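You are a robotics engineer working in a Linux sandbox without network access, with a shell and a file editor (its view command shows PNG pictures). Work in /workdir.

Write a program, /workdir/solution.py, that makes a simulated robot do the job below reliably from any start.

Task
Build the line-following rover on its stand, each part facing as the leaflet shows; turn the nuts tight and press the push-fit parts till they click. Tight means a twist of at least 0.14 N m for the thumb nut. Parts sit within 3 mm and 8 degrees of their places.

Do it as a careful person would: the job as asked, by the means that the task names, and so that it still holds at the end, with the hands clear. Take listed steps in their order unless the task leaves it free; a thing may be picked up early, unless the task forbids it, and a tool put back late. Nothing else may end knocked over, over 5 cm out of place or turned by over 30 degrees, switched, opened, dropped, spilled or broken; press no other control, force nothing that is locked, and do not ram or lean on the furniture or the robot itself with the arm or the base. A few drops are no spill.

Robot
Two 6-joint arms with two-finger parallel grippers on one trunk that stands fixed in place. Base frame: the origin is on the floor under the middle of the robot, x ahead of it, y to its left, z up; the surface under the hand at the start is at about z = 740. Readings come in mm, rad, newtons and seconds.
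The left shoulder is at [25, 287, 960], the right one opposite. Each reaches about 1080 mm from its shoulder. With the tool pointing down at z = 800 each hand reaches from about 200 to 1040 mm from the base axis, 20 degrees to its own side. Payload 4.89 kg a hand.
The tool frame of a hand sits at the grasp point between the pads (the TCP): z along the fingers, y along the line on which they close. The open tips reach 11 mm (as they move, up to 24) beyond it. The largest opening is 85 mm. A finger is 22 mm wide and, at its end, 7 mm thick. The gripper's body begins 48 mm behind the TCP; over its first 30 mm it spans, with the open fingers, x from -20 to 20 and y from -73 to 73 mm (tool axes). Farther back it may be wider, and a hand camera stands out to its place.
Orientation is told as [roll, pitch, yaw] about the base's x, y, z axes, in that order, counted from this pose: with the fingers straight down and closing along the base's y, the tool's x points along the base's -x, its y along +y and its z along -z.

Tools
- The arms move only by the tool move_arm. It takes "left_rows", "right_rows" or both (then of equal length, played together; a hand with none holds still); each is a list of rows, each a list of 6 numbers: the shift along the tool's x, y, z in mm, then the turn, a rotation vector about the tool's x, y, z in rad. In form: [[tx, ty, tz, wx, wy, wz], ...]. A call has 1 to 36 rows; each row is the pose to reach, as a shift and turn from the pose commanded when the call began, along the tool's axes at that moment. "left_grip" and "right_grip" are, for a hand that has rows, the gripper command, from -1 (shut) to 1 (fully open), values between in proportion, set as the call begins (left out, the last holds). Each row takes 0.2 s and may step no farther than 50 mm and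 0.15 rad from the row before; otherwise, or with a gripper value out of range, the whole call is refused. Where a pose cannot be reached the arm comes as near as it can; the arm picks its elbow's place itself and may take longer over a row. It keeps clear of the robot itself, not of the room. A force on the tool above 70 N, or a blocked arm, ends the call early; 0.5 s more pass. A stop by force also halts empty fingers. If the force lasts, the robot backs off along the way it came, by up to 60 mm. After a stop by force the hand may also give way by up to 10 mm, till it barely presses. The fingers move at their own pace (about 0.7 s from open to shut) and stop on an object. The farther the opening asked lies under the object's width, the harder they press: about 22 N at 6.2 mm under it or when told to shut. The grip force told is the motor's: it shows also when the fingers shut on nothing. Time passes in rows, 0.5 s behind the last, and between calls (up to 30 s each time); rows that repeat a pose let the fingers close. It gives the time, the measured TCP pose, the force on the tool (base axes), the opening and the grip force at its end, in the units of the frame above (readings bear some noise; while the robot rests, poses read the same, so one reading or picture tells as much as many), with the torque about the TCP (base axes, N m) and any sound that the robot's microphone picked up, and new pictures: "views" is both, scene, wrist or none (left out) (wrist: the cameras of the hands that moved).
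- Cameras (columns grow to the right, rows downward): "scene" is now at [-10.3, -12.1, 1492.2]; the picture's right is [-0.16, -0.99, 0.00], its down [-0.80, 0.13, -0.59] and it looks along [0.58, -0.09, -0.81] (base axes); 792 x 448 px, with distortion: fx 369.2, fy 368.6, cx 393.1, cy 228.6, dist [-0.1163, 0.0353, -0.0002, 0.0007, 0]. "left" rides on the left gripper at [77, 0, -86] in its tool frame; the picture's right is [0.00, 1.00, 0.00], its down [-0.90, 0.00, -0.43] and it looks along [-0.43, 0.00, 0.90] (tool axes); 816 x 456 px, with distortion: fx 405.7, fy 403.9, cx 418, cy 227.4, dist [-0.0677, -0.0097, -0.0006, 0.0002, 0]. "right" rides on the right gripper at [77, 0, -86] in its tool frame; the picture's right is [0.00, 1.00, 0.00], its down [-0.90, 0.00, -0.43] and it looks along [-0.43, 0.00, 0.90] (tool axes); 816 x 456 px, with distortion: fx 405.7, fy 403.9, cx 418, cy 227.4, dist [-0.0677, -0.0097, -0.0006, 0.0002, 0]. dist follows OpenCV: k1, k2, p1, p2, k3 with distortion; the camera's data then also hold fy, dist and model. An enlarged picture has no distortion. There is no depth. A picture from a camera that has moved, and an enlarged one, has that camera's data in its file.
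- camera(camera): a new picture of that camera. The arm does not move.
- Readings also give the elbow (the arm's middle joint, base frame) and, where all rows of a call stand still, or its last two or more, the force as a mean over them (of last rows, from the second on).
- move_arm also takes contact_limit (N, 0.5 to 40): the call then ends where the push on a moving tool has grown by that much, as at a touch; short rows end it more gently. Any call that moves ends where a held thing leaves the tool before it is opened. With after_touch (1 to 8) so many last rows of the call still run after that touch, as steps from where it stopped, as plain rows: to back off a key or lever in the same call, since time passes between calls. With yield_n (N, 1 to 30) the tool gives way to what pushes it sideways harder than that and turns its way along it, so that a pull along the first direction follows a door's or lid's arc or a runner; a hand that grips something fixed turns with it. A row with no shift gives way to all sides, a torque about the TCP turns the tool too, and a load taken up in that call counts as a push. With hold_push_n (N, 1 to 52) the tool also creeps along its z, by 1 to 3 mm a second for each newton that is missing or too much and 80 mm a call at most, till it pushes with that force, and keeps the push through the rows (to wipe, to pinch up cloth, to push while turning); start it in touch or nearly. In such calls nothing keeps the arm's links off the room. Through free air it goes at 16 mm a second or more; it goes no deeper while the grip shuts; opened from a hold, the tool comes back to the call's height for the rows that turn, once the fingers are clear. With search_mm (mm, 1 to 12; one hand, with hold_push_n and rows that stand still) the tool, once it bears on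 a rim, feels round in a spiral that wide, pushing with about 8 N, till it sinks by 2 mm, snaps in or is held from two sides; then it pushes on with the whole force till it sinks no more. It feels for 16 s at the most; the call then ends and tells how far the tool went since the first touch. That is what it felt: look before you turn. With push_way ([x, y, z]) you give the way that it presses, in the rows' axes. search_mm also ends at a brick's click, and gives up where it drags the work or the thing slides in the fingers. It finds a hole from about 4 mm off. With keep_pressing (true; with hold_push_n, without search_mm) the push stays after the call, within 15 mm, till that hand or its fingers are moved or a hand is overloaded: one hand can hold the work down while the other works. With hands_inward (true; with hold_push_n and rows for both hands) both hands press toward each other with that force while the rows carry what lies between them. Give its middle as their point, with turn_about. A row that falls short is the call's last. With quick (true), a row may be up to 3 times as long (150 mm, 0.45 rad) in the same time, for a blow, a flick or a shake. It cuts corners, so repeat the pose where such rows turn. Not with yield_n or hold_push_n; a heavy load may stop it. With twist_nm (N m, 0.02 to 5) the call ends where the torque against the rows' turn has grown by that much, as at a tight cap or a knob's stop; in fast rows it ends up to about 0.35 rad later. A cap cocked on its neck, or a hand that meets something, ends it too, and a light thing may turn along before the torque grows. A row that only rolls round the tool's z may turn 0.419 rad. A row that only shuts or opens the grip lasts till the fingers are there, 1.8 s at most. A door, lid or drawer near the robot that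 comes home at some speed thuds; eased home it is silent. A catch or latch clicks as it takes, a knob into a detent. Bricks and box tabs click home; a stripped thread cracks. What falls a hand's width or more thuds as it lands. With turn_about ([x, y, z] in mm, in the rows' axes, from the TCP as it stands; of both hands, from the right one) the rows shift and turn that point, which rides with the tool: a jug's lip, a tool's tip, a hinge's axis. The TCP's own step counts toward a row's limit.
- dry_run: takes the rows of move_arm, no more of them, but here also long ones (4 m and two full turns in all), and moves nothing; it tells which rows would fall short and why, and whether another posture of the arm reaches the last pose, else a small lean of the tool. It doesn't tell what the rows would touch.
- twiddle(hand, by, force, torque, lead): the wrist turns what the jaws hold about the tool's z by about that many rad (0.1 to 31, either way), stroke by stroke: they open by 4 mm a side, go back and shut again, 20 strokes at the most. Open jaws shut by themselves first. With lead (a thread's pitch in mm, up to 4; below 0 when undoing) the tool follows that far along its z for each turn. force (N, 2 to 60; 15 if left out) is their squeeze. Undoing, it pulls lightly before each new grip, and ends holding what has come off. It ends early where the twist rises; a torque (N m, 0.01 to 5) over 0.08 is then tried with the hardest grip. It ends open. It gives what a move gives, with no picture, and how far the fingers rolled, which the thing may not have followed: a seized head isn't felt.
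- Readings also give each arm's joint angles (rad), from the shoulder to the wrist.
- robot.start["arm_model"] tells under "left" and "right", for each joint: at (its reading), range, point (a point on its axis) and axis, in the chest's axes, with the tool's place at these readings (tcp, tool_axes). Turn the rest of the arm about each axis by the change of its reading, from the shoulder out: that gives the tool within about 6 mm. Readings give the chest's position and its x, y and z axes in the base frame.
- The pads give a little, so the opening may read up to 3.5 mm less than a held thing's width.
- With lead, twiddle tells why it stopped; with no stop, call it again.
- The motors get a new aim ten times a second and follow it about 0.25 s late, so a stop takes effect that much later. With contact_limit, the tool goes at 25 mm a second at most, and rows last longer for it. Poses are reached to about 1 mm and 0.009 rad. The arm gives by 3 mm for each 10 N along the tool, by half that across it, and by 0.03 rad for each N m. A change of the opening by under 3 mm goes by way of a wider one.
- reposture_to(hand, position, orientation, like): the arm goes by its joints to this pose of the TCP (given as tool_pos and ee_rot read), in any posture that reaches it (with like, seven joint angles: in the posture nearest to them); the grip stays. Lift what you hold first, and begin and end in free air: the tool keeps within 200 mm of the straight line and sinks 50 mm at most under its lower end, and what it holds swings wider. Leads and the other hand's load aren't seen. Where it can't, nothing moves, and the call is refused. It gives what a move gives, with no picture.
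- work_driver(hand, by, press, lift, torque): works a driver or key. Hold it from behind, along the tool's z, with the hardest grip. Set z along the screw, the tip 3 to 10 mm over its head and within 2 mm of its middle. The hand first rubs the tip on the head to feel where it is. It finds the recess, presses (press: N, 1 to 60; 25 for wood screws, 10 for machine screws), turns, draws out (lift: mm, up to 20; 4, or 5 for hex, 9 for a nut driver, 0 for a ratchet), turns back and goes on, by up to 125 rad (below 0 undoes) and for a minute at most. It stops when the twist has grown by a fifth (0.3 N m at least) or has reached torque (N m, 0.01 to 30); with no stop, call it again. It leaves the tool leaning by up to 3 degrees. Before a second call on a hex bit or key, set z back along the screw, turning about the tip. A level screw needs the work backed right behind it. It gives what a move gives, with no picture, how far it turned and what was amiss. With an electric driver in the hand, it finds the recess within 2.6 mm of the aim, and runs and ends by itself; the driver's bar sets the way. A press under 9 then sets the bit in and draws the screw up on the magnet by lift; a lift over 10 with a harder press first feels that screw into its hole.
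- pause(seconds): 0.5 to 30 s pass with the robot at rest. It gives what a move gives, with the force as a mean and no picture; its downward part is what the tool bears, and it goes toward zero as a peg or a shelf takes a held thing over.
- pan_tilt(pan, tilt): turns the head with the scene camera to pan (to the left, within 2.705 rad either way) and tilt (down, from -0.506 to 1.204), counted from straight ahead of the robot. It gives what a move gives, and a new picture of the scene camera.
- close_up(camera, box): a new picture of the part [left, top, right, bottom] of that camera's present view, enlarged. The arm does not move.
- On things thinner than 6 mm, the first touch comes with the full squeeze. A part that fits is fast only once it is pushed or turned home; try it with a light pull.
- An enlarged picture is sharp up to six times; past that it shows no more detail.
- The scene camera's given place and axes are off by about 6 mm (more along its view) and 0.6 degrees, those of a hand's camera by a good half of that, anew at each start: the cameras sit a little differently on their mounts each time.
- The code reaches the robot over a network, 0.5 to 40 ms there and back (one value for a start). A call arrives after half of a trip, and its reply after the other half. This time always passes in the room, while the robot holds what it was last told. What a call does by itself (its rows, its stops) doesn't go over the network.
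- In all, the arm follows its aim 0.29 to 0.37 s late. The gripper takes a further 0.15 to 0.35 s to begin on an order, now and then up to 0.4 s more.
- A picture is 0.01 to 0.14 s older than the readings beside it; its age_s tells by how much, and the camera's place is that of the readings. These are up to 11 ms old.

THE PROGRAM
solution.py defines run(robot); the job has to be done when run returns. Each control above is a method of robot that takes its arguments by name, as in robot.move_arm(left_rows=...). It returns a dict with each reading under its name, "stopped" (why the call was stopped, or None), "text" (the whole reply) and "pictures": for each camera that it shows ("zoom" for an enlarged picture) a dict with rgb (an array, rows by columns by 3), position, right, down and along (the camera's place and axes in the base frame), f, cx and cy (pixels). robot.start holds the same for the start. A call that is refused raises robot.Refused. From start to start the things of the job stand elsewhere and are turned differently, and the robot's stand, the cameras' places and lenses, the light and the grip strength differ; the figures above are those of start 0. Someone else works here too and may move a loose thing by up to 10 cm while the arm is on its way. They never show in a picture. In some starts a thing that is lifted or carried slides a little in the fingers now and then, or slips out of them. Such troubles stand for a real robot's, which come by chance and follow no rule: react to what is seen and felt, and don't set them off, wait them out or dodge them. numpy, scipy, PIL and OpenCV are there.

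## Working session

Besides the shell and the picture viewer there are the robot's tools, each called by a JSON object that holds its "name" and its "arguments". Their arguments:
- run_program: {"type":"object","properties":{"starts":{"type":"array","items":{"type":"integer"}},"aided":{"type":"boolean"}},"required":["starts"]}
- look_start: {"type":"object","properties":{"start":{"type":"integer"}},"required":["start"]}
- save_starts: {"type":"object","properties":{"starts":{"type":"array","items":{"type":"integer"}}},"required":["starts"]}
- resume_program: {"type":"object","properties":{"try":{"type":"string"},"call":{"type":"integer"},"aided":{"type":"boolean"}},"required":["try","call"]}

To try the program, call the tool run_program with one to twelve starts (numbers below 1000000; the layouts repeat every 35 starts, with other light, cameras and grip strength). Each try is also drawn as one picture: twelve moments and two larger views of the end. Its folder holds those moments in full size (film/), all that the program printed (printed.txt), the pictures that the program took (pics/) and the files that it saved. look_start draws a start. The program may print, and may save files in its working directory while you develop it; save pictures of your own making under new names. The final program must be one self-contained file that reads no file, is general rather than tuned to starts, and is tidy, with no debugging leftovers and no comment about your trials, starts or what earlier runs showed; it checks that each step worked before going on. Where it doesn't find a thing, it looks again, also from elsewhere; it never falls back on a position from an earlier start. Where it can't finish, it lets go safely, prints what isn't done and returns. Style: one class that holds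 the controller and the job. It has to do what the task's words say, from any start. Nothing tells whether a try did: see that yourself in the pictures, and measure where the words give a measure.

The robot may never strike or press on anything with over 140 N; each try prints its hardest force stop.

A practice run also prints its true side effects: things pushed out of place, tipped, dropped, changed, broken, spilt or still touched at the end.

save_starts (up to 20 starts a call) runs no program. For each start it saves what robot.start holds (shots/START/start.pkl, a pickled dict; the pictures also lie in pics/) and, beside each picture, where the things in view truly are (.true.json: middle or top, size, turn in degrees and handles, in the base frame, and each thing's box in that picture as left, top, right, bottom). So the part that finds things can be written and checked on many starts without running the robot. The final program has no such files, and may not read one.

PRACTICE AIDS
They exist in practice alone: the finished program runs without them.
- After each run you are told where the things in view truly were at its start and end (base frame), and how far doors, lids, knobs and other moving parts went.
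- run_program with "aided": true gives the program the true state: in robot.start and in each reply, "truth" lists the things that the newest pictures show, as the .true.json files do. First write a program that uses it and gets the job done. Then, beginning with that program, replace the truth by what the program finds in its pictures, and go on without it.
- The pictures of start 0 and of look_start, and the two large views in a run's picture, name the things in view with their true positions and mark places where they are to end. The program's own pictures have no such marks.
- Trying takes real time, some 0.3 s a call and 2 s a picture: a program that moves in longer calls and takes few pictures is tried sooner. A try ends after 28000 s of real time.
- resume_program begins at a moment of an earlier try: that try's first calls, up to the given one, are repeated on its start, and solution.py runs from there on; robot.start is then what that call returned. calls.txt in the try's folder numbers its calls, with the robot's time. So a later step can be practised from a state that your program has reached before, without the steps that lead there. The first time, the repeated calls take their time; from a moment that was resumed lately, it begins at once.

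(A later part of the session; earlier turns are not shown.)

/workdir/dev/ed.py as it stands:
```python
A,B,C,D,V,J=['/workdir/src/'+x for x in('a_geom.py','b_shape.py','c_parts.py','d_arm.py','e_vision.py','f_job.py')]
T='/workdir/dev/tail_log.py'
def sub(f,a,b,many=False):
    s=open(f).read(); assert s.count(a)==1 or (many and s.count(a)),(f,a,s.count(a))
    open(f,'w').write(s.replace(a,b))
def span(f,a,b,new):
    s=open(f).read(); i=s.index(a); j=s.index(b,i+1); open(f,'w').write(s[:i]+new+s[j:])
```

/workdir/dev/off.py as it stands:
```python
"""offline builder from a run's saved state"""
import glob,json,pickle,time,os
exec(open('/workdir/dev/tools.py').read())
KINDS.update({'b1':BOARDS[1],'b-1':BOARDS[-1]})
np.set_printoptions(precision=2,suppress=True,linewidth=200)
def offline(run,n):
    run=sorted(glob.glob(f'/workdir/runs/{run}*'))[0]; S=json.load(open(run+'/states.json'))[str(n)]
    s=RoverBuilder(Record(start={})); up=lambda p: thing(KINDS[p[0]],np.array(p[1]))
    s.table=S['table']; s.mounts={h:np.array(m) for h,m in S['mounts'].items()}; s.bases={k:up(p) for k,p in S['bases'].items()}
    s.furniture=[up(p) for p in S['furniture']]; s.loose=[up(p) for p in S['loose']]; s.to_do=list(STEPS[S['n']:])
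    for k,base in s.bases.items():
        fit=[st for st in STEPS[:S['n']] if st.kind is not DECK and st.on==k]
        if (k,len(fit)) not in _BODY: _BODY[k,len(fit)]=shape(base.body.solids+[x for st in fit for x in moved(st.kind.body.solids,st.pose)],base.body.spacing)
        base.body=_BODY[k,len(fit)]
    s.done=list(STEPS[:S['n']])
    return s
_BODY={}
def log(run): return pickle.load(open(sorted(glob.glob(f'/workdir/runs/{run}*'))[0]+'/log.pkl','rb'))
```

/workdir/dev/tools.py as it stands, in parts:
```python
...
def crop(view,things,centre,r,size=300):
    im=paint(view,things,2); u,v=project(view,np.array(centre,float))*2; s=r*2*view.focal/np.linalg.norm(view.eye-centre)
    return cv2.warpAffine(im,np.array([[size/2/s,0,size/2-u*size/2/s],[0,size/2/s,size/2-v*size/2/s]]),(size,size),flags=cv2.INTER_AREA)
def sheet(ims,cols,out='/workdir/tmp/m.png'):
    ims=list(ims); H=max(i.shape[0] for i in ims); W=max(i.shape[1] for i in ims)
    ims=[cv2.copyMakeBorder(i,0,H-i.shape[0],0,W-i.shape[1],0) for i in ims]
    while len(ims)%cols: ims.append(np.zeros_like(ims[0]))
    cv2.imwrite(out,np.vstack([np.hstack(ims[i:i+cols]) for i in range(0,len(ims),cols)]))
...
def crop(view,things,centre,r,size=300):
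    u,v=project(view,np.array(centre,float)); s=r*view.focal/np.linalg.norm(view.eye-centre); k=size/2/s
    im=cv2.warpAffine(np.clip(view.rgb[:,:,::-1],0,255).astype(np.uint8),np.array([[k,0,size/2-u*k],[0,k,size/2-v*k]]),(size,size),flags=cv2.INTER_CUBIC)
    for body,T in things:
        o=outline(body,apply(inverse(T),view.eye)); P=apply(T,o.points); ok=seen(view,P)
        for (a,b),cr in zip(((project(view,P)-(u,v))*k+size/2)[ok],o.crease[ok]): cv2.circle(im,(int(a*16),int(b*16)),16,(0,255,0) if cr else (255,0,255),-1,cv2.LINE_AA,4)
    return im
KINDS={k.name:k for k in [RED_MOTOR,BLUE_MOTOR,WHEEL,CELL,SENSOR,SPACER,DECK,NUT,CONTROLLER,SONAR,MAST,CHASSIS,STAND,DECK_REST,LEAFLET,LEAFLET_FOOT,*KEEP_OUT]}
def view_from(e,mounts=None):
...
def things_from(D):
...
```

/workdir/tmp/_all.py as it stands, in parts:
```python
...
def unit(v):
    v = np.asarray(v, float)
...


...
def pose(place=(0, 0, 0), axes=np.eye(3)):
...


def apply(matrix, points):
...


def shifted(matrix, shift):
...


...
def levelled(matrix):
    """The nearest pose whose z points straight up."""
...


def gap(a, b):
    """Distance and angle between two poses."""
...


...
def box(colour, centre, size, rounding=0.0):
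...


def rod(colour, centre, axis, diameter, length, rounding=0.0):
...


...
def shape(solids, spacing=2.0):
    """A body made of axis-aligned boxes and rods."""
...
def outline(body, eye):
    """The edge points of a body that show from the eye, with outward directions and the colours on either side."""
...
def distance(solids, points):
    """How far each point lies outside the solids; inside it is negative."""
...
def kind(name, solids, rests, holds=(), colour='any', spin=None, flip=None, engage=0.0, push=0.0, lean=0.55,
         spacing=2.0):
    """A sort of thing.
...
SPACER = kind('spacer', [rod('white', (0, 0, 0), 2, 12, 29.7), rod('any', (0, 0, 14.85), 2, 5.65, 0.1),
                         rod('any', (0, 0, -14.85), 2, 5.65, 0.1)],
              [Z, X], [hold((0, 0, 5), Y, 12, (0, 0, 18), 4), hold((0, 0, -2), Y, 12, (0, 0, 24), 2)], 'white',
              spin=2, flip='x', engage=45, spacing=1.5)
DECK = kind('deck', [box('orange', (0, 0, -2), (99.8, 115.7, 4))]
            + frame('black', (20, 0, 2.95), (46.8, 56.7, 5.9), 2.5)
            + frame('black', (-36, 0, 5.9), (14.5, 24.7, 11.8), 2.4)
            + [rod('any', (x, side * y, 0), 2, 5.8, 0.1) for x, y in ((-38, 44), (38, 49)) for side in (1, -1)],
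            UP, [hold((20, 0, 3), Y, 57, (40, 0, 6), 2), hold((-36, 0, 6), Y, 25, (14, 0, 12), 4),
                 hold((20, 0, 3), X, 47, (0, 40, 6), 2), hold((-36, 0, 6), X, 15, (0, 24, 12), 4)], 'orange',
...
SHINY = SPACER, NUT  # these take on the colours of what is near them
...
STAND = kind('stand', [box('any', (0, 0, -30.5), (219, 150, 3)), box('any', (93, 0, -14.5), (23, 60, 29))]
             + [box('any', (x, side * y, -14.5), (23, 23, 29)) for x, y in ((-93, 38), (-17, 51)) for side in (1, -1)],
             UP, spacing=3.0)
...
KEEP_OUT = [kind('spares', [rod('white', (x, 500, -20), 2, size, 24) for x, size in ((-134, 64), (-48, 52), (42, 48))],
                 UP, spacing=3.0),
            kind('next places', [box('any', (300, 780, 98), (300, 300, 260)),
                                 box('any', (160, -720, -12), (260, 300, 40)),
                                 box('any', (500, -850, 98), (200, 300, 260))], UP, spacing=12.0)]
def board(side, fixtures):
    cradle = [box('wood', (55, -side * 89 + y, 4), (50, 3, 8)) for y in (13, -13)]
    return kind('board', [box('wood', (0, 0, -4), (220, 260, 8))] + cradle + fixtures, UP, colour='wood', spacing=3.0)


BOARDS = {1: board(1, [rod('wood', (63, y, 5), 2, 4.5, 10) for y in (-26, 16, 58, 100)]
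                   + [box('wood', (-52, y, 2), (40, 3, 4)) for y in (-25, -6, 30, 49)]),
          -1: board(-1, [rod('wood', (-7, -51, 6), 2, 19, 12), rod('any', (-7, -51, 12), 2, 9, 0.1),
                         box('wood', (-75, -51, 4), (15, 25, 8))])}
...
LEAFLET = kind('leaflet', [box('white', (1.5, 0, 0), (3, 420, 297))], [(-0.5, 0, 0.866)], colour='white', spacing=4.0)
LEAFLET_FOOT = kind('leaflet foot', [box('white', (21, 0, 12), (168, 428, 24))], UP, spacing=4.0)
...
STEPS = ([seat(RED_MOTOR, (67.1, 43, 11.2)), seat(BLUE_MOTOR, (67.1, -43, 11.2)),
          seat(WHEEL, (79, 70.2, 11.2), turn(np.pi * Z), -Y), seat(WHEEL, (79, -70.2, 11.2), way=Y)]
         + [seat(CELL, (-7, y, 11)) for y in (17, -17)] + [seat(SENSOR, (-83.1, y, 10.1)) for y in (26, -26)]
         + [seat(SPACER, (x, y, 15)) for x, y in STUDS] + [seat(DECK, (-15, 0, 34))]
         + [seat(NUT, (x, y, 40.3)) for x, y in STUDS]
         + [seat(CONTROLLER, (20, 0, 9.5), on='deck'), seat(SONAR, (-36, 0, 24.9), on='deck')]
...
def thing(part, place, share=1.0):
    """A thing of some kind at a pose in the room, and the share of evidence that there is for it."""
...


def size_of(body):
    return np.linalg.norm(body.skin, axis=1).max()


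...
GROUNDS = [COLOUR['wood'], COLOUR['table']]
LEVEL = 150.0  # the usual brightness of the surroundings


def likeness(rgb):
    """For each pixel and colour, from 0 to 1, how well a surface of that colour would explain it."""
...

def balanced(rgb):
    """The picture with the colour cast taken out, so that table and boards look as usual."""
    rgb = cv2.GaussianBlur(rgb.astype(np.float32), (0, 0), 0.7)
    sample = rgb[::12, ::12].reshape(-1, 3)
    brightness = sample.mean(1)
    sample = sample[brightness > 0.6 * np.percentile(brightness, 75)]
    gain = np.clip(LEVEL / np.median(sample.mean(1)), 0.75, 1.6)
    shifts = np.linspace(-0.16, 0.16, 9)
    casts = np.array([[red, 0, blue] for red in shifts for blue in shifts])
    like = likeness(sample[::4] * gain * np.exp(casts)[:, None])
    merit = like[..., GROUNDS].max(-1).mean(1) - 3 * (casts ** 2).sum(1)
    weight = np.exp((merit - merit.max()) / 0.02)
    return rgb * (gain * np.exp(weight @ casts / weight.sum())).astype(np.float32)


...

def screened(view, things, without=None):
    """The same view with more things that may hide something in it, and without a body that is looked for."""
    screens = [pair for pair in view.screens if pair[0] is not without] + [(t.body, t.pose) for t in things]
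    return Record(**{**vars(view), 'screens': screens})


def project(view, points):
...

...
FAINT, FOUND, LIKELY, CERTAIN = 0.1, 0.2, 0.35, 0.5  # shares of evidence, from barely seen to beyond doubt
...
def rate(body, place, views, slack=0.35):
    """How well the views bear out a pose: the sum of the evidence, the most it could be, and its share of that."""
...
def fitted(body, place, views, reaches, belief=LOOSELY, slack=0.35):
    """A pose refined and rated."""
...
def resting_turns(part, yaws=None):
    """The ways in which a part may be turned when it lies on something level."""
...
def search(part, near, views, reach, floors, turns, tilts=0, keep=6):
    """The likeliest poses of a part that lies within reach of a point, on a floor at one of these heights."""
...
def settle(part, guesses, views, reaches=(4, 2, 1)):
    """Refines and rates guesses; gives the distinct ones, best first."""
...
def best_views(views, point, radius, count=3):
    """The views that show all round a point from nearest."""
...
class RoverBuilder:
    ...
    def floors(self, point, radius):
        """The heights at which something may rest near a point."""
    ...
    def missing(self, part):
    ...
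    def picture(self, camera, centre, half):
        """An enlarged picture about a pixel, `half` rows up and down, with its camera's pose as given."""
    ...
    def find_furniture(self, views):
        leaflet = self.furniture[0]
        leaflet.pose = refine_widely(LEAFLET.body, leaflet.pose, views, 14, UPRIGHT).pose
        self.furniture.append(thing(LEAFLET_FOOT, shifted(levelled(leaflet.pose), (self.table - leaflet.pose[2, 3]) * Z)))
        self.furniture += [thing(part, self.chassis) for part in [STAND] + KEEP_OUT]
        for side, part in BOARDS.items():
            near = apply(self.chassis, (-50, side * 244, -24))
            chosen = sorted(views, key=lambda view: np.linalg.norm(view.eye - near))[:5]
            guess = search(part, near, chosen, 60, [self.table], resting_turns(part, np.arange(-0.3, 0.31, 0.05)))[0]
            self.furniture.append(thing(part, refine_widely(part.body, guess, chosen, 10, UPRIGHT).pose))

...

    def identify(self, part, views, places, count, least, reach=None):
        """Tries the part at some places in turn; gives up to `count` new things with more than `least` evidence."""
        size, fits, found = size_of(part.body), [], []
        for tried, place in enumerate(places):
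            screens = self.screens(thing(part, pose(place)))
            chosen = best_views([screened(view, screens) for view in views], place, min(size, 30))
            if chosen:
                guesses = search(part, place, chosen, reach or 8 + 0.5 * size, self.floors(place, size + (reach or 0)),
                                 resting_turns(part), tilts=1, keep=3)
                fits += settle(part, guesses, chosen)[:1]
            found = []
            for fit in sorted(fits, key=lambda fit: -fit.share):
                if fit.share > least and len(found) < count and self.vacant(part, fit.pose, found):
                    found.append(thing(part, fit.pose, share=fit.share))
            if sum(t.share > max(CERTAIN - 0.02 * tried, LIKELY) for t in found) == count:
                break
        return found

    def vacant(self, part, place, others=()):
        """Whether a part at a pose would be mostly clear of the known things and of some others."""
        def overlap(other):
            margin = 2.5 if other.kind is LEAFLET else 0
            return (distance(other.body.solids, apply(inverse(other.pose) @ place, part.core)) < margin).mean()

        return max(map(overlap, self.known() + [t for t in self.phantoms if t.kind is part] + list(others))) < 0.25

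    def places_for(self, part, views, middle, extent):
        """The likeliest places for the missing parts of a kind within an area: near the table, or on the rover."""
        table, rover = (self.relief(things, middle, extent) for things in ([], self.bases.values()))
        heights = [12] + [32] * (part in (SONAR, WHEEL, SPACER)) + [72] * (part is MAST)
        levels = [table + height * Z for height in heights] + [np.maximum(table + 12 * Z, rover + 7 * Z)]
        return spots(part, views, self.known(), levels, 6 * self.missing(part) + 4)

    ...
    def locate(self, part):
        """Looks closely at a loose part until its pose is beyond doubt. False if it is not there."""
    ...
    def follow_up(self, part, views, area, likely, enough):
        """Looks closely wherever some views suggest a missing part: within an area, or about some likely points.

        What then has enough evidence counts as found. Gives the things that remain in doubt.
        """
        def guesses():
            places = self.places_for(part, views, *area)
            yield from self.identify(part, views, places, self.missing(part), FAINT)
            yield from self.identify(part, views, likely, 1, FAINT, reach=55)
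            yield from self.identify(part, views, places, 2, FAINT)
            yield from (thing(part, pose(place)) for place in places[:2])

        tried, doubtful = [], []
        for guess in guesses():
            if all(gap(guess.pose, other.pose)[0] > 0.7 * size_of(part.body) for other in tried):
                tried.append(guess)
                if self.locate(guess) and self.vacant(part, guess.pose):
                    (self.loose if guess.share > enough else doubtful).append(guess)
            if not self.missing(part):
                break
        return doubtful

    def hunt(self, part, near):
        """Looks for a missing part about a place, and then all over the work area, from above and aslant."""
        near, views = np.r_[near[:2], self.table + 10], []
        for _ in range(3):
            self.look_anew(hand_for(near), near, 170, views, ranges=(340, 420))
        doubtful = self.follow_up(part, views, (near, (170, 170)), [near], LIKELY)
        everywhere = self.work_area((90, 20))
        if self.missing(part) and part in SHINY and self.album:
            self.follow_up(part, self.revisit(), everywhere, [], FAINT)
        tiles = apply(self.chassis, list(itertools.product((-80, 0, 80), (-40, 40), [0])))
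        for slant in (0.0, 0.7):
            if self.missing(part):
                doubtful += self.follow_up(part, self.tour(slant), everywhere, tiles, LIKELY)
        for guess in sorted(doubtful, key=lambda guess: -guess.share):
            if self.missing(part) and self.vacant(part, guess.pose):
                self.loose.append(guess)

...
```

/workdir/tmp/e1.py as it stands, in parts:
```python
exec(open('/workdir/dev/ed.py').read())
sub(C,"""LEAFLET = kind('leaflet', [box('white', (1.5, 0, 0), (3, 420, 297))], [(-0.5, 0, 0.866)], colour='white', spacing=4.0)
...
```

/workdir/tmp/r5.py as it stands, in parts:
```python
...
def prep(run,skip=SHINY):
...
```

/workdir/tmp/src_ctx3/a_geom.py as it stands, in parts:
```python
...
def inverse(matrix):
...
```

```bash
cd /workdir && cat > tmp/e2.py <<'E'
exec(open('/workdir/dev/ed.py').read())
span(V,"def balanced(rgb):","def screened(",'''def balance(rgb):
    """The gains that take a picture's colour cast out, so that table and boards look as usual."""
    pixels = rgb[::12, ::12].reshape(-1, 3)
    brightness = pixels.mean(1)
    pixels = pixels[brightness > 0.6 * np.percentile(brightness, 75)]
    gain = np.clip(LEVEL / np.median(pixels.mean(1)), 0.75, 1.6)
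    shifts = np.linspace(-0.16, 0.16, 9)
    casts = np.array([[red, 0, blue] for red in shifts for blue in shifts])
    like = likeness(pixels[::4] * gain * np.exp(casts)[:, None])
    merit = like[..., GROUNDS].max(-1).mean(1) - 3 * (casts ** 2).sum(1)
    weight = np.exp((merit - merit.max()) / 0.02)
    return (gain * np.exp(weight @ casts / weight.sum())).astype(np.float32)


def make_view(picture, camera, screens=()):
    """A picture without distortion, its camera's pose, and the (body, pose) pairs that may hide things in it."""
    raw = cv2.GaussianBlur(picture['rgb'].astype(np.float32), (0, 0), 0.7)
    even = raw * balance(raw)
    rgb = even * (1 + GLARE * np.clip((raw - 243) / 12, 0, 1))
    return Record(rgb=(rgb / np.maximum(rgb.max(2, keepdims=True) / 255, 1)).astype(np.uint8),
                  lab=cv2.cvtColor(np.minimum(even / 300, 1), cv2.COLOR_RGB2Lab), camera=camera, eye=camera[:3, 3],
                  focal=picture['f'], centre=np.array([picture['cx'], picture['cy']]) - 0.5,
                  size=np.array(rgb.shape[1::-1]), screens=list(screens), earlier=None)


''')
sub(V,"LEVEL = 150.0  # the usual brightness of the surroundings\n","LEVEL = 150.0  # the usual brightness of the surroundings\nGLARE = 0.15   # by how much an overexposed channel is taken to be brighter than it reads\n")
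E
python tmp/e2.py; cat > tmp/r6.py <<'E'
import sys
exec(open('/workdir/dev/off.py').read())
for run in sys.argv[1:]:
    L=log(run); th=things_from(L); E=[e for e in L['log'][:30] if e['radius']==400]
    if '38' in run:
        x=unit([-0.67,0.74,0.03]); z=unit([0.1,0.05,0.99]); x=unit(x-z*(x@z))
        th+=[thing(DECK,pose((998,359.1,750.9),np.c_[x,np.cross(z,x),z])),thing(SPACER,pose((839.9,514,755)))]
    for GLARE in (0,0.15,0.25):
        V=[view_from(e,L['mounts']) for e in E]
        out=[]
        for t in th:
            if t.kind in [x.kind for x in STEPS]:
                ch=best_views([screened(v,[u for u in th if u is not t and u.kind.name!='board' and gap(u.pose,t.pose)[0]<300]) for v in V],t.pose[:3,3],min(size_of(t.body),30))
                out.append(f"{t.kind.name[:4]}{fitted(t.body,t.pose,ch,(2,1)).share*100:3.0f}")
        print(run,str(GLARE).ljust(5),' '.join(out))
    for GLARE in (0,0.15,0.25):
        out=[]
        for e in L['log']:
            for n in e.get('notes',[]):
                if n[0]=='locate' and n[4] and len(out)<22: out.append(f"{n[1][:4]}{rate(KINDS[n[1]].body,n[2],[view_from(L['log'][i],L['mounts']) for i in n[3]]).share*100:3.0f}")
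        print('   near    ',str(GLARE).ljust(5),' '.join(out))
E
python tmp/r6.py 030_start38 030_start51 > tmp/o1 & python tmp/r6.py 030_start33 030_start30 >tmp/o2; wait; cat tmp/o1 tmp/o2
```

```text
030_start38 0     cont 62 red  54 blue 56 sona 71 whee 63 whee 60 cell 74 cell 70 mast 56 line 82 line 74 thum 78 thum 78 thum 69 thum 53 spac 22 spac 22 spac 24 deck 17 spac 18
030_start38 0.15  cont 62 red  59 blue 55 sona 71 whee 63 whee 60 cell 74 cell 70 mast 58 line 83 line 74 thum 65 thum 65 thum 69 thum 50 spac 26 spac 29 spac 37 deck 64 spac 38
030_start38 0.25  cont 62 red  60 blue 55 sona 71 whee 63 whee 60 cell 74 cell 70 mast 58 line 82 line 74 thum 55 thum 61 thum 69 thum 46 spac 25 spac 35 spac 39 deck 69 spac 42
   near     0     red  51 blue 66 whee 62 whee 62 cell 73 cell 86 cell 83 cell 74 line 81 line 79 spac 21 spac -7 spac  4 spac -7 spac  1 spac 54 deck 30 deck 25 deck 29 deck 69 thum 37 thum 42
   near     0.15  red  60 blue 65 whee 62 whee 62 cell 73 cell 86 cell 83 cell 74 line 81 line 80 spac 46 spac-10 spac  8 spac -3 spac 12 spac 67 deck 64 deck 58 deck 62 deck 70 thum 34 thum 41
   near     0.25  red  60 blue 65 whee 61 whee 62 cell 73 cell 86 cell 83 cell 74 line 81 line 80 spac 47 spac -8 spac  7 spac -3 spac 11 spac 66 deck 70 deck 66 deck 69 deck 60 thum 34 thum 41
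030_start51 0     deck 53 cont 63 red  54 blue 68 sona 75 whee 75 whee 71 cell 77 cell 70 mast 60 line 77 line 70 thum 56 thum 73 thum 31 thum 50 spac 77 spac 49 spac 35 spac 25
030_start51 0.15  deck 79 cont 63 red  58 blue 68 sona 75 whee 74 whee 71 cell 77 cell 70 mast 60 line 78 line 70 thum 56 thum 73 thum  6 thum 50 spac 76 spac 53 spac 48 spac 48
030_start51 0.25  deck 78 cont 63 red  56 blue 68 sona 75 whee 74 whee 71 cell 77 cell 70 mast 60 line 78 line 70 thum 56 thum 72 thum  2 thum 50 spac 76 spac 52 spac 53 spac 47
   near     0     red  65 blue 72 whee 60 whee 63 cell 74 cell 81 line 64 line 85 spac 68 spac 83 spac 87 spac 47 spac 74 spac 58 spac 50 deck 87 thum 66 thum 58 thum 76 thum 74 thum 55 cont 63
   near     0.15  red  63 blue 72 whee 60 whee 63 cell 74 cell 81 line 64 line 85 spac 67 spac 75 spac 81 spac 48 spac 78 spac 58 spac 53 deck 85 thum 66 thum 58 thum 69 thum 68 thum 55 cont 63
   near     0.25  red  60 blue 72 whee 60 whee 63 cell 74 cell 81 line 64 line 85 spac 65 spac 65 spac 73 spac 42 spac 72 spac 49 spac 48 deck 80 thum 66 thum 58 thum 67 thum 65 thum 55 cont 63
030_start33 0     deck 79 cont 47 red  61 blue 68 sona 75 whee 64 whee 63 cell 81 cell 74 mast 62 line 87 line 83 thum  0 thum 67 thum 54 spac 69 spac 61 spac 59 spac 49 thum 44
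030_start33 0.15  deck 82 cont 47 red  63 blue 68 sona 75 whee 64 whee 63 cell 81 cell 74 mast 63 line 87 line 83 thum  0 thum 62 thum 45 spac 75 spac 66 spac 63 spac 56 thum 46
030_start33 0.25  deck 75 cont 47 red  61 blue 68 sona 75 whee 64 whee 63 cell 81 cell 74 mast 63 line 87 line 83 thum  0 thum 60 thum 44 spac 76 spac 67 spac 64 spac 58 thum 48
   near     0     red  67 blue 66 whee 59 whee 62 cell 87 cell 82 line 85 line 86 spac 73 spac 60 spac 55 spac 76 spac 76 spac 74 deck 86 thum 82 thum 38 thum 56 thum-44 thum 67 thum 54 cont 51
   near     0.15  red  66 blue 66 whee 59 whee 62 cell 87 cell 82 line 85 line 86 spac 73 spac 60 spac 55 spac 77 spac 74 spac 73 deck 86 thum 54 thum 45 thum 56 thum-44 thum 43 thum 54 cont 50
   near     0.25  red  65 blue 66 whee 59 whee 62 cell 87 cell 82 line 84 line 86 spac 71 spac 60 spac 54 spac 77 spac 68 spac 69 deck 86 thum 50 thum 47 thum 56 thum-44 thum 41 thum 54 cont 49
030_start30 0     deck 75 cont 58 red  69 blue 64 sona 78 whee 79 whee 67 cell 83 cell 81 mast 73 line 78 line 71 thum 77 thum 55 thum 68 spac 58 spac 57 spac 37 spac 33 thum 39
030_start30 0.15  deck 83 cont 58 red  68 blue 64 sona 78 whee 79 whee 67 cell 83 cell 81 mast 73 line 78 line 71 thum 77 thum 55 thum 68 spac 60 spac 58 spac 38 spac 38 thum 37
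030_start30 0.25  deck 80 cont 58 red  66 blue 64 sona 78 whee 79 whee 67 cell 83 cell 81 mast 73 line 77 line 70 thum 77 thum 56 thum 68 spac 61 spac 58 spac 39 spac 40 thum 33
   near     0     red  64 blue 71 whee 61 whee 62 cell 82 cell 85 line 83 line 60 spac 43 spac 55 spac 37 spac 42 deck 88 thum 66 thum 65 thum 48 thum 67 cont 60 sona 70 mast 70
   near     0.15  red  70 blue 71 whee 61 whee 62 cell 82 cell 85 line 83 line 60 spac 43 spac 54 spac 38 spac 42 deck 87 thum 42 thum 46 thum 55 thum 55 cont 60 sona 70 mast 70
   near     0.25  red  70 blue 71 whee 61 whee 62 cell 82 cell 85 line 83 line 59 spac 43 spac 50 spac 38 spac 42 deck 83 thum 34 thum 42 thum 56 thum 53 cont 60 sona 70 mast 70
```

```bash
cd /workdir && sed -n '/== 19/,$p' runs/030_start33/trace.txt | cut -c1-250; sed -n '/== 16/,/== 17/p' runs/030_start38/trace.txt | cut -c1-250
```

```text
[3513s c1047] == 19 mast
[3522s c1052]  locate mast True [ 746.8 -385.6  787.7] z[-0.  0.  1.] x[ 0.91 -0.41  0.  ] moved [0.7 0. ] views [253, 254] share 0.7 
[3524s c1052]  plan  right w 22 open 35 cost 0.0 take z [ 0.15 -0.21 -0.97] goal [860.2 -10.9 857.2] z[ 0.26 -0.01 -0.97] x[-0.97  0.01 -0.26] spare 260
[3534s c1061]  take w 21.4 [ 0.59  0.    0.81 -0.07 -0.09 -0.08] view 255
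[3537s c1063]    . {} d [ 806.9 -182.2  868.1] F [-0.4, -0.6, 0.2] w 0.1 ['stopped in row 14 (right hand): the held thing left the tool; the commanded pose is now the measured one']
[3537s c1063]   TRAVEL FAILED right [860.6 -10.8 878.6] z[ 0.26 -0.01 -0.97] x[-0.97  0.02 -0.26] from [ 806.9 -182.2  868.1] z[ 0.2  -0.11 -0.97] x[-0.89  0.39 -0.23]
[3538s c1064]  LOST mast [ 809.3 -183.9  822.6] z[ 0.03 -0.    1.  ] x[ 0.91 -0.41 -0.03]
[3548s c1071]   places [[835, -213, 752], [778, -63, 812], [808, -191, 812], [758, -271, 812]]
[3567s c1076]  locate mast True [ 811.  -238.6  757.1] z[0.7  0.71 0.09] x[ 0.33 -0.43  0.84] moved [6.89 0.01] views [259, 260] share 0.77 
[3567s c1076]   follow 3 views (256, 258) doubtful [] missing 0
[3567s c1076]  HUNT mast [ 809.27 -183.94  822.6 ] missing 0 [('[ 811.  -238.6  757.1] z[0.7  0.71 0.09] x[ 0.33 -0.43  0.84]', np.float64(0.77), '')]
[3576s c1081]  locate mast True [ 810.9 -238.5  757.3] z[0.7  0.71 0.08] x[ 0.49 -0.56  0.67] moved [0.3 0. ] views [261, 262] share 0.77 
[3577s c1081]  plan  right w 22 open 35 cost 0.8 take z [-0.14 -0.46 -0.88] goal [854.6 -28.1 851.3] z[ 0.44  0.74 -0.5 ] x[-0.26 -0.43 -0.86] spare 52
[3582s c1085]    . {'contact_limit': 5} d [ 834.8 -202.9  789.9] F [0.3, -0.1, 1.3] w 35.1 ['touch']
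[3583s c1086]  TAKE FAILED w 35.1 False view 263
[3592s c1091]  locate mast True [ 811.2 -238.5  756.6] z[0.69 0.71 0.09] x[ 0.34 -0.44  0.83] moved [0.74 0.01] views [264, 265] share 0.75 
[3593s c1091]  plan  right w 22 open 35 cost 0.8 take z [-0.13 -0.46 -0.88] goal [854.6 -28.1 851.3] z[ 0.44  0.74 -0.5 ] x[0.26 0.43 0.86] spare 55
[3598s c1095]    . {'contact_limit': 5} d [ 834.7 -203.2  790.2] F [0.6, 0.5, 1.2] w 35.1 ['touch']
[3599s c1096]  TAKE FAILED w 35.1 False view 266
[3608s c1101]  locate mast True [ 811.  -238.4  757.1] z[0.7  0.71 0.09] x[ 0.25 -0.36  0.9 ] moved [0.49 0.01] views [267, 268] share 0.79 
[3609s c1101]  plan  right w 22 open 35 cost 0.8 take z [-0.14 -0.46 -0.88] goal [854.6 -28.1 851.3] z[ 0.44  0.74 -0.5 ] x[-0.26 -0.43 -0.86] spare 53
[3615s c1105]    . {'contact_limit': 5} d [ 834.4 -202.9  790.4] F [-0.5, 0.6, -0.5] w 35.1 ['touch']
[3615s c1106]  TAKE FAILED w 35.1 False view 269
[3624s c1111]  locate mast True [ 811.2 -238.6  757.7] z[0.7  0.71 0.08] x[ 0.34 -0.43  0.84] moved [0.72 0.01] views [270, 271] share 0.74 
[3625s c1111]  plan  right w 22 open 35 cost 0.8 take z [-0.14 -0.46 -0.87] goal [854.6 -28.1 851.3] z[ 0.44  0.74 -0.5 ] x[0.26 0.43 0.86] spare 51
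[3631s c1115]    . {'contact_limit': 5} d [ 835. -204.  791.] F [0.3, -0.9, 1.2] w 35.3 ['touch']
[3632s c1116]  TAKE FAILED w 35.3 False view 272
[3642s c1121]  locate mast True [ 810.9 -238.5  757.3] z[0.7  0.71 0.09] x[ 0.47 -0.55  0.69] moved [0.49 0.01] views [273, 274] share 0.79 
[3642s c1121]  plan  right w 22 open 35 cost 0.8 take z [-0.14 -0.46 -0.88] goal [854.6 -28.1 851.3] z[ 0.44  0.74 -0.5 ] x[-0.26 -0.43 -0.86] spare 54
[3648s c1125]    . {'contact_limit': 5} d [ 834.4 -202.8  790.3] F [0.2, 0.2, 1.2] w 34.8 ['touch']
[3649s c1126]  TAKE FAILED w 34.8 False view 275
[3658s c1131]  locate mast True [ 811.2 -238.5  756.7] z[0.7  0.71 0.09] x[ 0.61 -0.66  0.44] moved [0.69 0.  ] views [276, 277] share 0.79 
[3659s c1131]  plan  right w 22 open 35 cost 0.8 take z [-0.13 -0.46 -0.88] goal [854.6 -28.1 851.3] z[ 0.44  0.74 -0.5 ] x[0.26 0.43 0.86] spare 54
[3665s c1135]    . {'contact_limit': 5} d [ 834.6 -202.8  790.1] F [0.5, 1.0, 0.7] w 35.2 ['touch']
[3666s c1136]  TAKE FAILED w 35.2 False view 278
[3675s c1141]  locate mast True [ 810.8 -238.6  757.6] z[0.7  0.71 0.08] x[ 0.44 -0.52  0.73] moved [0.94 0.01] views [279, 280] share 0.76 
[3676s c1141]  plan  right w 22 open 35 cost 0.8 take z [-0.14 -0.46 -0.88] goal [854.6 -28.1 851.3] z[ 0.44  0.74 -0.5 ] x[-0.26 -0.43 -0.86] spare 53
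[3682s c1145]    . {'contact_limit': 5} d [ 834.2 -203.7  790.5] F [-0.1, -0.1, 1.4] w 35.6 ['touch']
[3683s c1146]  TAKE FAILED w 35.6 False view 281
[3694s c1151]  locate mast True [ 811.  -238.6  756.8] z[0.7  0.71 0.09] x[ 0.59 -0.64  0.5 ] moved [0.75 0.01] views [282, 283] share 0.78 
[3695s c1151]  plan  right w 22 open 35 cost 0.8 take z [-0.14 -0.46 -0.88] goal [854.6 -28.1 851.3] z[ 0.44  0.74 -0.5 ] x[0.26 0.43 0.86] spare 54
[3701s c1155]    . {'contact_limit': 5} d [ 834.8 -203.3  790.2] F [-0.5, 0.2, 1.5] w 35.5 ['touch']
[3702s c1156]  TAKE FAILED w 35.5 False view 284
[3712s c1161]  locate mast True [ 811.1 -238.7  757.3] z[0.7  0.71 0.08] x[ 0.68 -0.69  0.25] moved [0.45 0.01] views [285, 286] share 0.77 
[3712s c1161]  plan  right w 22 open 35 cost 0.8 take z [-0.14 -0.46 -0.87] goal [854.6 -28.1 851.3] z[ 0.44  0.74 -0.5 ] x[-0.26 -0.43 -0.86] spare 52
[3718s c1165]    . {'contact_limit': 5} d [ 835.4 -203.2  790.4] F [0.0, 0.3, 0.3] w 34.8 ['touch']
[3719s c1166]  TAKE FAILED w 34.8 False view 287
[3729s c1171]  locate mast True [ 811.  -238.7  757.3] z[0.7  0.71 0.08] x[ 0.71 -0.7   0.01] moved [0.13 0.  ] views [288, 289] share 0.77 
[3730s c1171]  plan  right w 22 open 35 cost 0.8 take z [-0.14 -0.46 -0.88] goal [854.6 -28.1 851.3] z[ 0.44  0.74 -0.5 ] x[0.26 0.43 0.86] spare 53
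[3737s c1175]    . {'contact_limit': 5} d [ 834.3 -202.6  790. ] F [-0.3, 0.9, 0.5] w 35.2 ['touch']
[3737s c1176]  TAKE FAILED w 35.2 False view 290
[3746s c1181]  locate mast True [ 811.  -238.6  757.1] z[0.7  0.71 0.09] x[ 0.72 -0.69 -0.12] moved [0.25 0.01] views [291, 292] share 0.8 
[3747s c1181]  plan  right w 22 open 35 cost 0.8 take z [-0.13 -0.46 -0.88] goal [854.6 -28.1 851.3] z[ 0.44  0.74 -0.5 ] x[-0.26 -0.43 -0.86] spare 54
[3753s c1185]    . {'contact_limit': 5} d [ 835.2 -203.6  790.8] F [-0.1, 0.2, 0.7] w 35.8 ['touch']
[3754s c1186]  TAKE FAILED w 35.8 False view 293
[3754s c1186] STEP FAILED
[3756s c1188] cpu {'play': 4, 'travel': 20, 'picture': 7, 'look': 46, 'go_and_look': 56, 'calibrate': 14, 'sweep': 17, 'find_furniture': 9, 'places_for': 25, 'identify': 229, 'find_parts': 134, 'survey': 167, 'locate': 150, 'plan_seating': 52, 'grasp
[3756s c1188] mem 470
[3070s c889] == 16 thumb nut
[3083s c895]  locate thumb nut True [ 626.8 -247.9  750. ] z[ 0.08 -1.    0.  ] x[-0.16 -0.01  0.99] moved [0.66 0.06] views [223, 224] share 0.56 
[3083s c895]  plan NONE
[3083s c895]  plan NONE
[3087s c895]  RELAY  right w 21 open 34 cost 1.5 take z [-0.02  0.26 -0.97] goal [666.3 -14.3 783.3] z[ 0.26  0.   -0.97] x[-0.97  0.   -0.26] spare 238
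[3096s c901]  take w 20.5 [-0.01  0.   -0.04 -0.    0.23 -0.03] view 225
[3104s c904]    . {'contact_limit': 3} d [666.6 -14.  780.6] F [0.1, -0.3, 0.8] w 20.5 ['touch']
[3105s c906]  put down ('thumb nut', '[665.4 -14.  758.3] z[-1.  0.  0.] x[0. 0. 1.]')
[3116s c911]  locate thumb nut True [664.9 -14.4 758.5] z[-1.    0.01 -0.01] x[-0.01 -0.05  1.  ] moved [0.65 0.02] views [226, 227] share 0.4 
[3116s c911]  plan NONE
[3117s c911]  plan NONE
[3120s c911]  RELAY  right w 21 open 34 cost 0.2 take z [ 0.71 -0.01 -0.7 ] goal [671.1 -87.6 776.1] z[-0.   -0.71 -0.71] x[-0.   -0.71  0.71] spare 98
[3133s c922]  take w 20.3 [-0.47  0.    0.43  0.01  0.27  0.12] view 228
[3141s c926]    . {'contact_limit': 3} d [672.2 -86.8 773.5] F [-0.8, 0.4, 1.2] w 20.3 ['touch']
[3142s c928]  put down ('thumb nut', '[ 672.2 -103.4  754.3] z[ 0. -0.  1.] x[-0.  1.  0.]')
[3156s c933]  locate thumb nut True [ 672.2 -103.8  754.9] z[ 0. -0.  1.] x[ 0.99 -0.16 -0.  ] moved [0.82 0.  ] views [229, 230] share 0.57 
[3166s c933]  plan  left w 21 open 34 cost 0.0 take z [-0.  0. -1.] goal [757.3  90.4 838.5] z[ 0.  0. -1.] x[-0.49  0.87  0.  ] spare 118
[3178s c942]  take w 20.9 [ 0.08  0.    0.26  0.29 -0.23  0.24] view 231
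[3183s c945]  aim held [ 0.14 -0.15  0.05 -0.11  0.37  0.  ] base [-0.12  0.34 -0.37 -0.18  0.19 -0.29] view 232
[3189s c950]    adv 5.5 [-0.1  0.1 12.8] 8.3:-0 [ 0.7 -0.6  8.3] F [-1.0, 0.6, -0.3] w 20.9
[3204s c957]    adv 5 [ 0.7 -0.6  8.3] 4.6:1!touch 4.5:0(0,-2,0) 4.5:2 4.5:5 4.5:6(1,2,-0) 4.5:4 4.5:0 [0.7 0.  4.5] F [0.4, -0.3, 0.1] w 20.9
[3269s c964]    twiddle [757.9, 90.9, 836.1] ['fingers rolled: 17.628', 'strokes: 7']
[3330s c966]    twiddle [757.4, 90.3, 836.1] ['fingers rolled: 15.708', 'strokes: 6']
[3399s c972]    twiddle [758.0, 90.6, 836.3] ['fingers rolled: 15.708', 'strokes: 6']
[3445s c977]    twiddle [757.6, 90.1, 836.9] ['fingers rolled: 6.632', 'strokes: 5', 'stopped: the twist at the wrist rose to the torque asked for']
[3445s c977]  tighten owed 0 [ 0.4 -0.7 -1.6]
[3448s c981]  seated view 233 [-0.56  0.05 -0.26  1.62  0.54 -0.  ] share 0.66 owed 0 base [-0.15 -0.84  0.3  -0.19 -0.14 -0.07]
[3448s c981] == 17 controller
```

```bash
cd /workdir && sed -i 's/^GLARE = 0.15 /GLARE = 0.12 /' src/e_vision.py && cat > tmp/r7.py <<'E'
exec(open('/workdir/tmp/r5.py').read().split("if __name__")[0])
s,V,L=prep('030_start33')
b=[t for t in s.furniture if t.kind is BOARDS[-1]][0]; c=apply(b.pose,(55,89,4))
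ims=[crop(view_from(L['log'][n],L['mounts']),[(b.body,b.pose)],c,45,450) for n in (256,257,258,259,260,262)]
sheet(ims,3)
E
python tmp/r7.py
```

```text
(no output)
```

View /workdir/tmp/m.png

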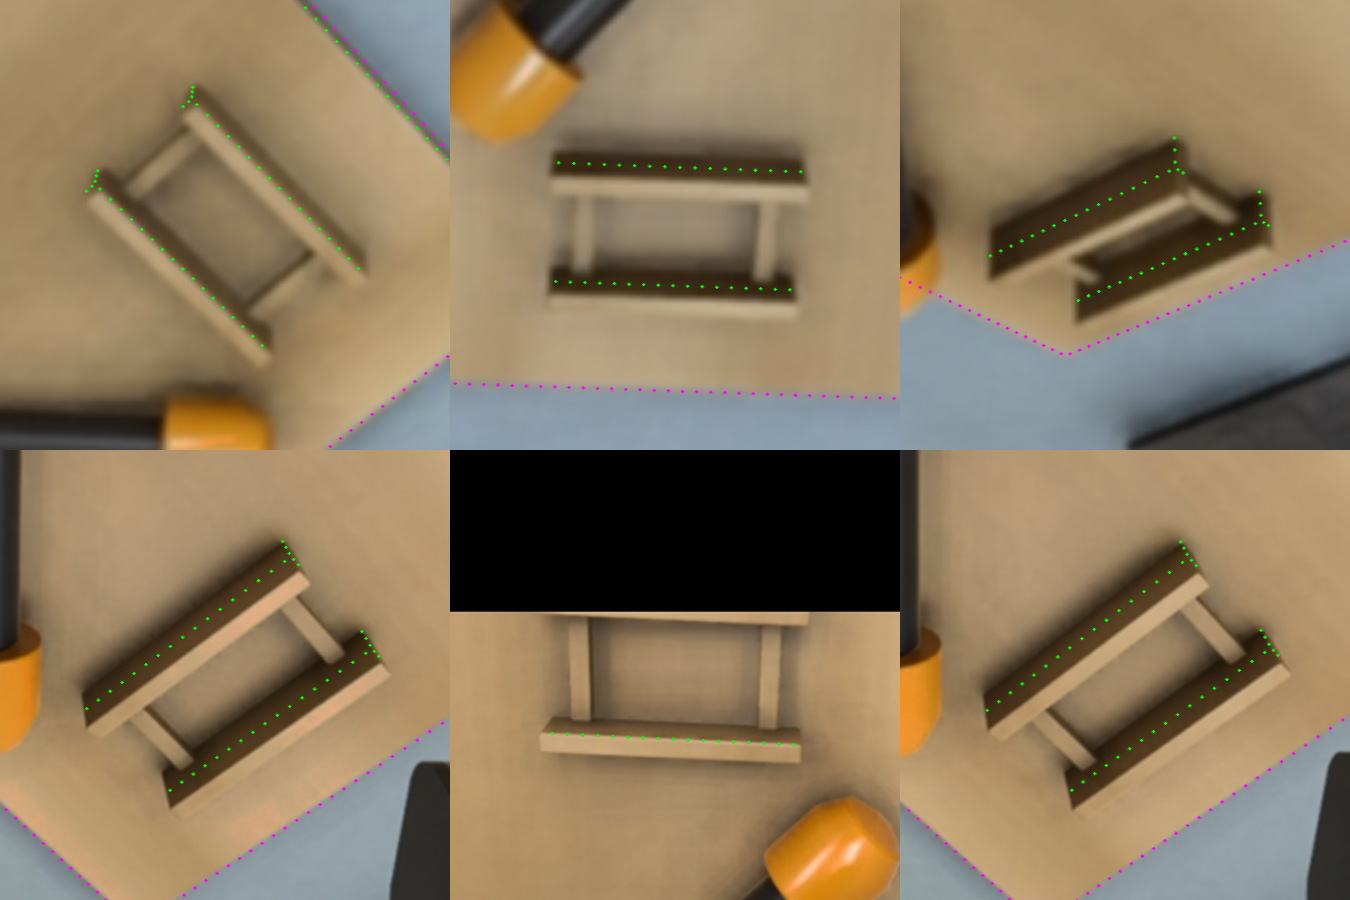

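```bash
cd /workdir && cat > tmp/r7.py <<'E'
exec(open('/workdir/tmp/r5.py').read().split("if __name__")[0])
def wire(view,solids,P,c,r,size):
    im=crop(view,[],c,r,size); u,v=project(view,np.array(c,float)); k=size/2/(r*view.focal/np.linalg.norm(view.eye-c))
    for so in solids:
        b=shape([so],1.5); o=outline(b,apply(inverse(P),view.eye))
        for (a,bb) in (project(view,apply(P,o.points))-(u,v))*k+size/2: cv2.circle(im,(int(a*16),int(bb*16)),14,(0,255,0),-1,cv2.LINE_AA,4)
    return im
def good(L,c,n=4,lo=30):
    out=[]
    for i,e in enumerate(L['log']):
        if i<lo: continue
        cam=e['tool']@L['mounts'][e['hand']]; l=apply(inverse(cam),c); p=l[:2]/l[2]*e['pic']['f']+(e['pic']['cx'],e['pic']['cy']); m=25*e['pic']['f']/l[2]
        sl=np.arccos(-unit(c-cam[:3,3])[2])
        if l[2]>0 and m<p[0]<816-m and m<p[1]<330 and sl>0.45: out.append((e['pic']['f']/l[2]*np.sin(sl),i,unit(c-cam[:3,3])))
    kept=[]
    for o in sorted(out,key=lambda o:-o[0]):
        if all(o[2]@k[2]<0.9 for k in kept): kept.append(o)
    return [view_from(L['log'][o[1]],L['mounts']) for o in (kept*n)[:n]]
s,V,L=prep('030_start33')
B={k:[t for t in s.furniture if t.kind is BOARDS[k]][0].pose for k in (1,-1)}
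ims=[]
for side,c,r,solids in [(-1,(55,89,6),38,[box('red',(55,89+y,7.5),(50,3.6,15)) for y in (12,-12)]+[box('red',(55+x,89,3.5),(3.6,20,7)) for x in (18,-18)]),
   (-1,(-75,-51,5),25,[box('red', (-75, -51, 4), (15, 25, 8))]),
   (-1,(-7,-51,5),25,[rod('red', (-7, -51, 6), 2, 19, 12)]),
   (1,(63,-5,5),35,[rod('red', (63, y, 5), 2, 4.5, 10) for y in (-26, 16, 58, 100)]),
   (1,(-52,-15,2),35,[box('red', (-52, y, 2), (40, 3, 4)) for y in (-25, -6, 30, 49)])]:
    c=apply(B[side],c); ims+=[wire(v,solids,B[side],c,r,300) for v in good(L,c,4,110)]
sheet(ims,4)
E
python tmp/r7.py
```

```text
(no output)
```

View /workdir/tmp/m.png

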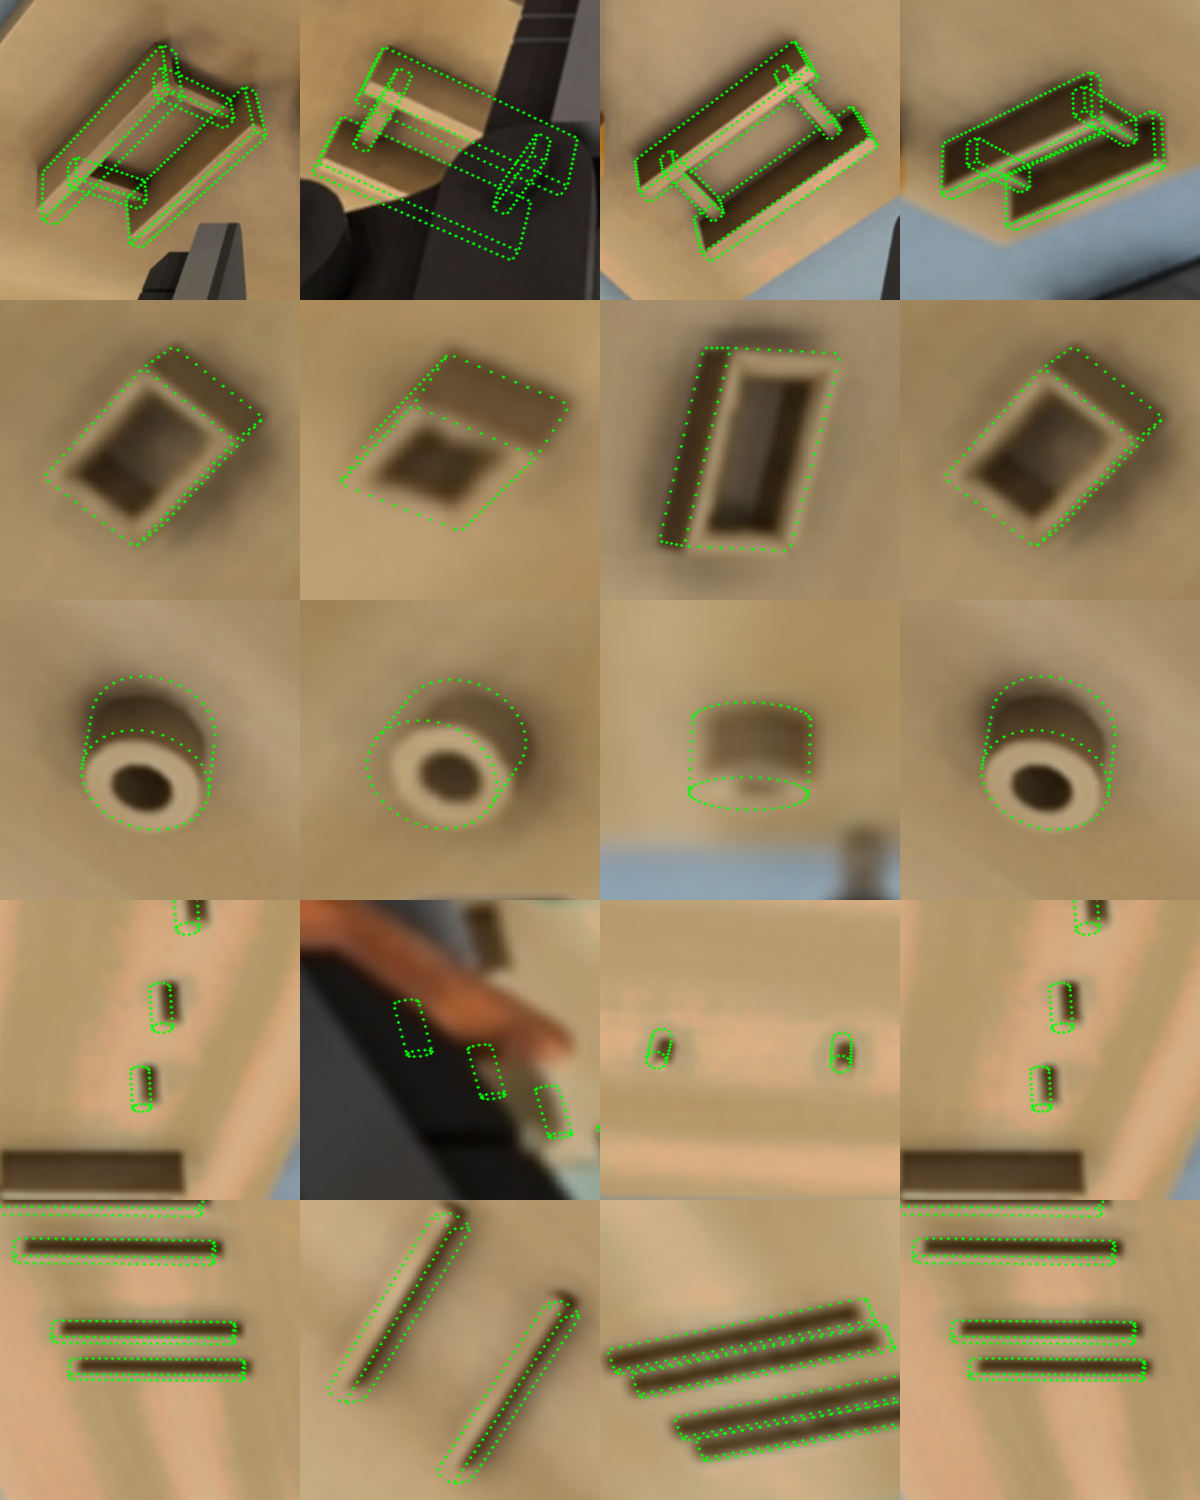

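```bash
cd /workdir && cat > tmp/e3.py <<'E'
exec(open('/workdir/dev/ed.py').read())
sub(C,"""    cradle = [box('wood', (55, -side * 89 + y, 4), (50, 3, 8)) for y in (13, -13)]
""","""    cradle = [box('wood', (55, -side * 89 + y, 7.2), (50, 3.6, 14.4)) for y in (12, -12)]
    cradle += [box('wood', (x, -side * 89, 3.3), (3.6, 20.4, 6.6)) for x in (37, 73)]
""")
sub(J,"""        self.furniture.append(thing(LEAFLET_FOOT, shifted(levelled(leaflet.pose), (self.table - leaflet.pose[2, 3]) * Z)))
        self.furniture += [thing(part, self.chassis) for part in [STAND] + KEEP_OUT]
""","""        foot = thing(LEAFLET_FOOT, shifted(levelled(leaflet.pose), (self.table - leaflet.pose[2, 3]) * Z))
        self.furniture += [foot] + [thing(part, self.chassis) for part in [STAND] + KEEP_OUT]
""")
span(J,"    def identify(","    def places_for(",'''    def identify(self, part, views, places, count, least, reach=None):
        """Tries the part at some places in turn; gives up to `count` new things with more than `least` evidence."""
        size, seeming, found = size_of(part.body), [], []
        for tried, place in enumerate(places):
            screens = self.screens(thing(part, pose(place)))
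            chosen = best_views([screened(view, screens) for view in views], place, min(size, 30))
            if chosen:
                guesses = search(part, place, chosen, reach or 8 + 0.5 * size, self.floors(place, size + (reach or 0)),
                                 resting_turns(part), tilts=1, keep=3, possible=self.possible)
                seeming += [thing(part, fit.pose, fit.share) for fit in settle(part, guesses, chosen)[:1]]
            found = []
            for guess in sorted(seeming, key=lambda guess: -guess.share):
                if guess.share > least and len(found) < count and self.is_new(guess, found):
                    found.append(guess)
            if sum(t.share > max(CERTAIN - 0.02 * tried, LIKELY) for t in found) == count:
                break
        return found

    def possible(self, part, place):
        """Whether the rover and the furniture leave room for a part at a pose."""
        return (all(overlap(part, place, t) < (0.25 if part in SHINY else 0.05) for t in self.bases.values())
                and all(overlap(part, place, t, 2.5 * (t.kind is LEAFLET)) < 0.25 for t in self.furniture))

    def is_new(self, guess, others=()):
        """Whether a thing that seems to be a part may be one, and is none that has been found or given up before."""
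        phantoms = [t for t in self.phantoms if t.kind is guess.kind and guess.share < max(t.share, FAINT) + 0.25]
        return self.possible(guess.kind, guess.pose) and all(
            overlap(guess.kind, guess.pose, t) < 0.25 for t in self.loose + phantoms + list(others))

''')
sub(C,"def size_of(body):",'''def overlap(part, place, other, margin=0.0):
    """The share of a part's core that is within a margin of another thing when the part is at a pose."""
    return (distance(other.body.solids, apply(inverse(other.pose) @ place, part.core)) < margin).mean()


def size_of(body):''')
sub(J,"if self.locate(guess) and self.vacant(part, guess.pose):","if self.locate(guess) and self.is_new(guess):")
sub(J,"if self.missing(part) and self.vacant(part, guess.pose):","if self.missing(part) and self.is_new(guess):")
E
python tmp/e3.py; grep -n "vacant" src/*.py dev/*.py
```

```text
(no output)
```

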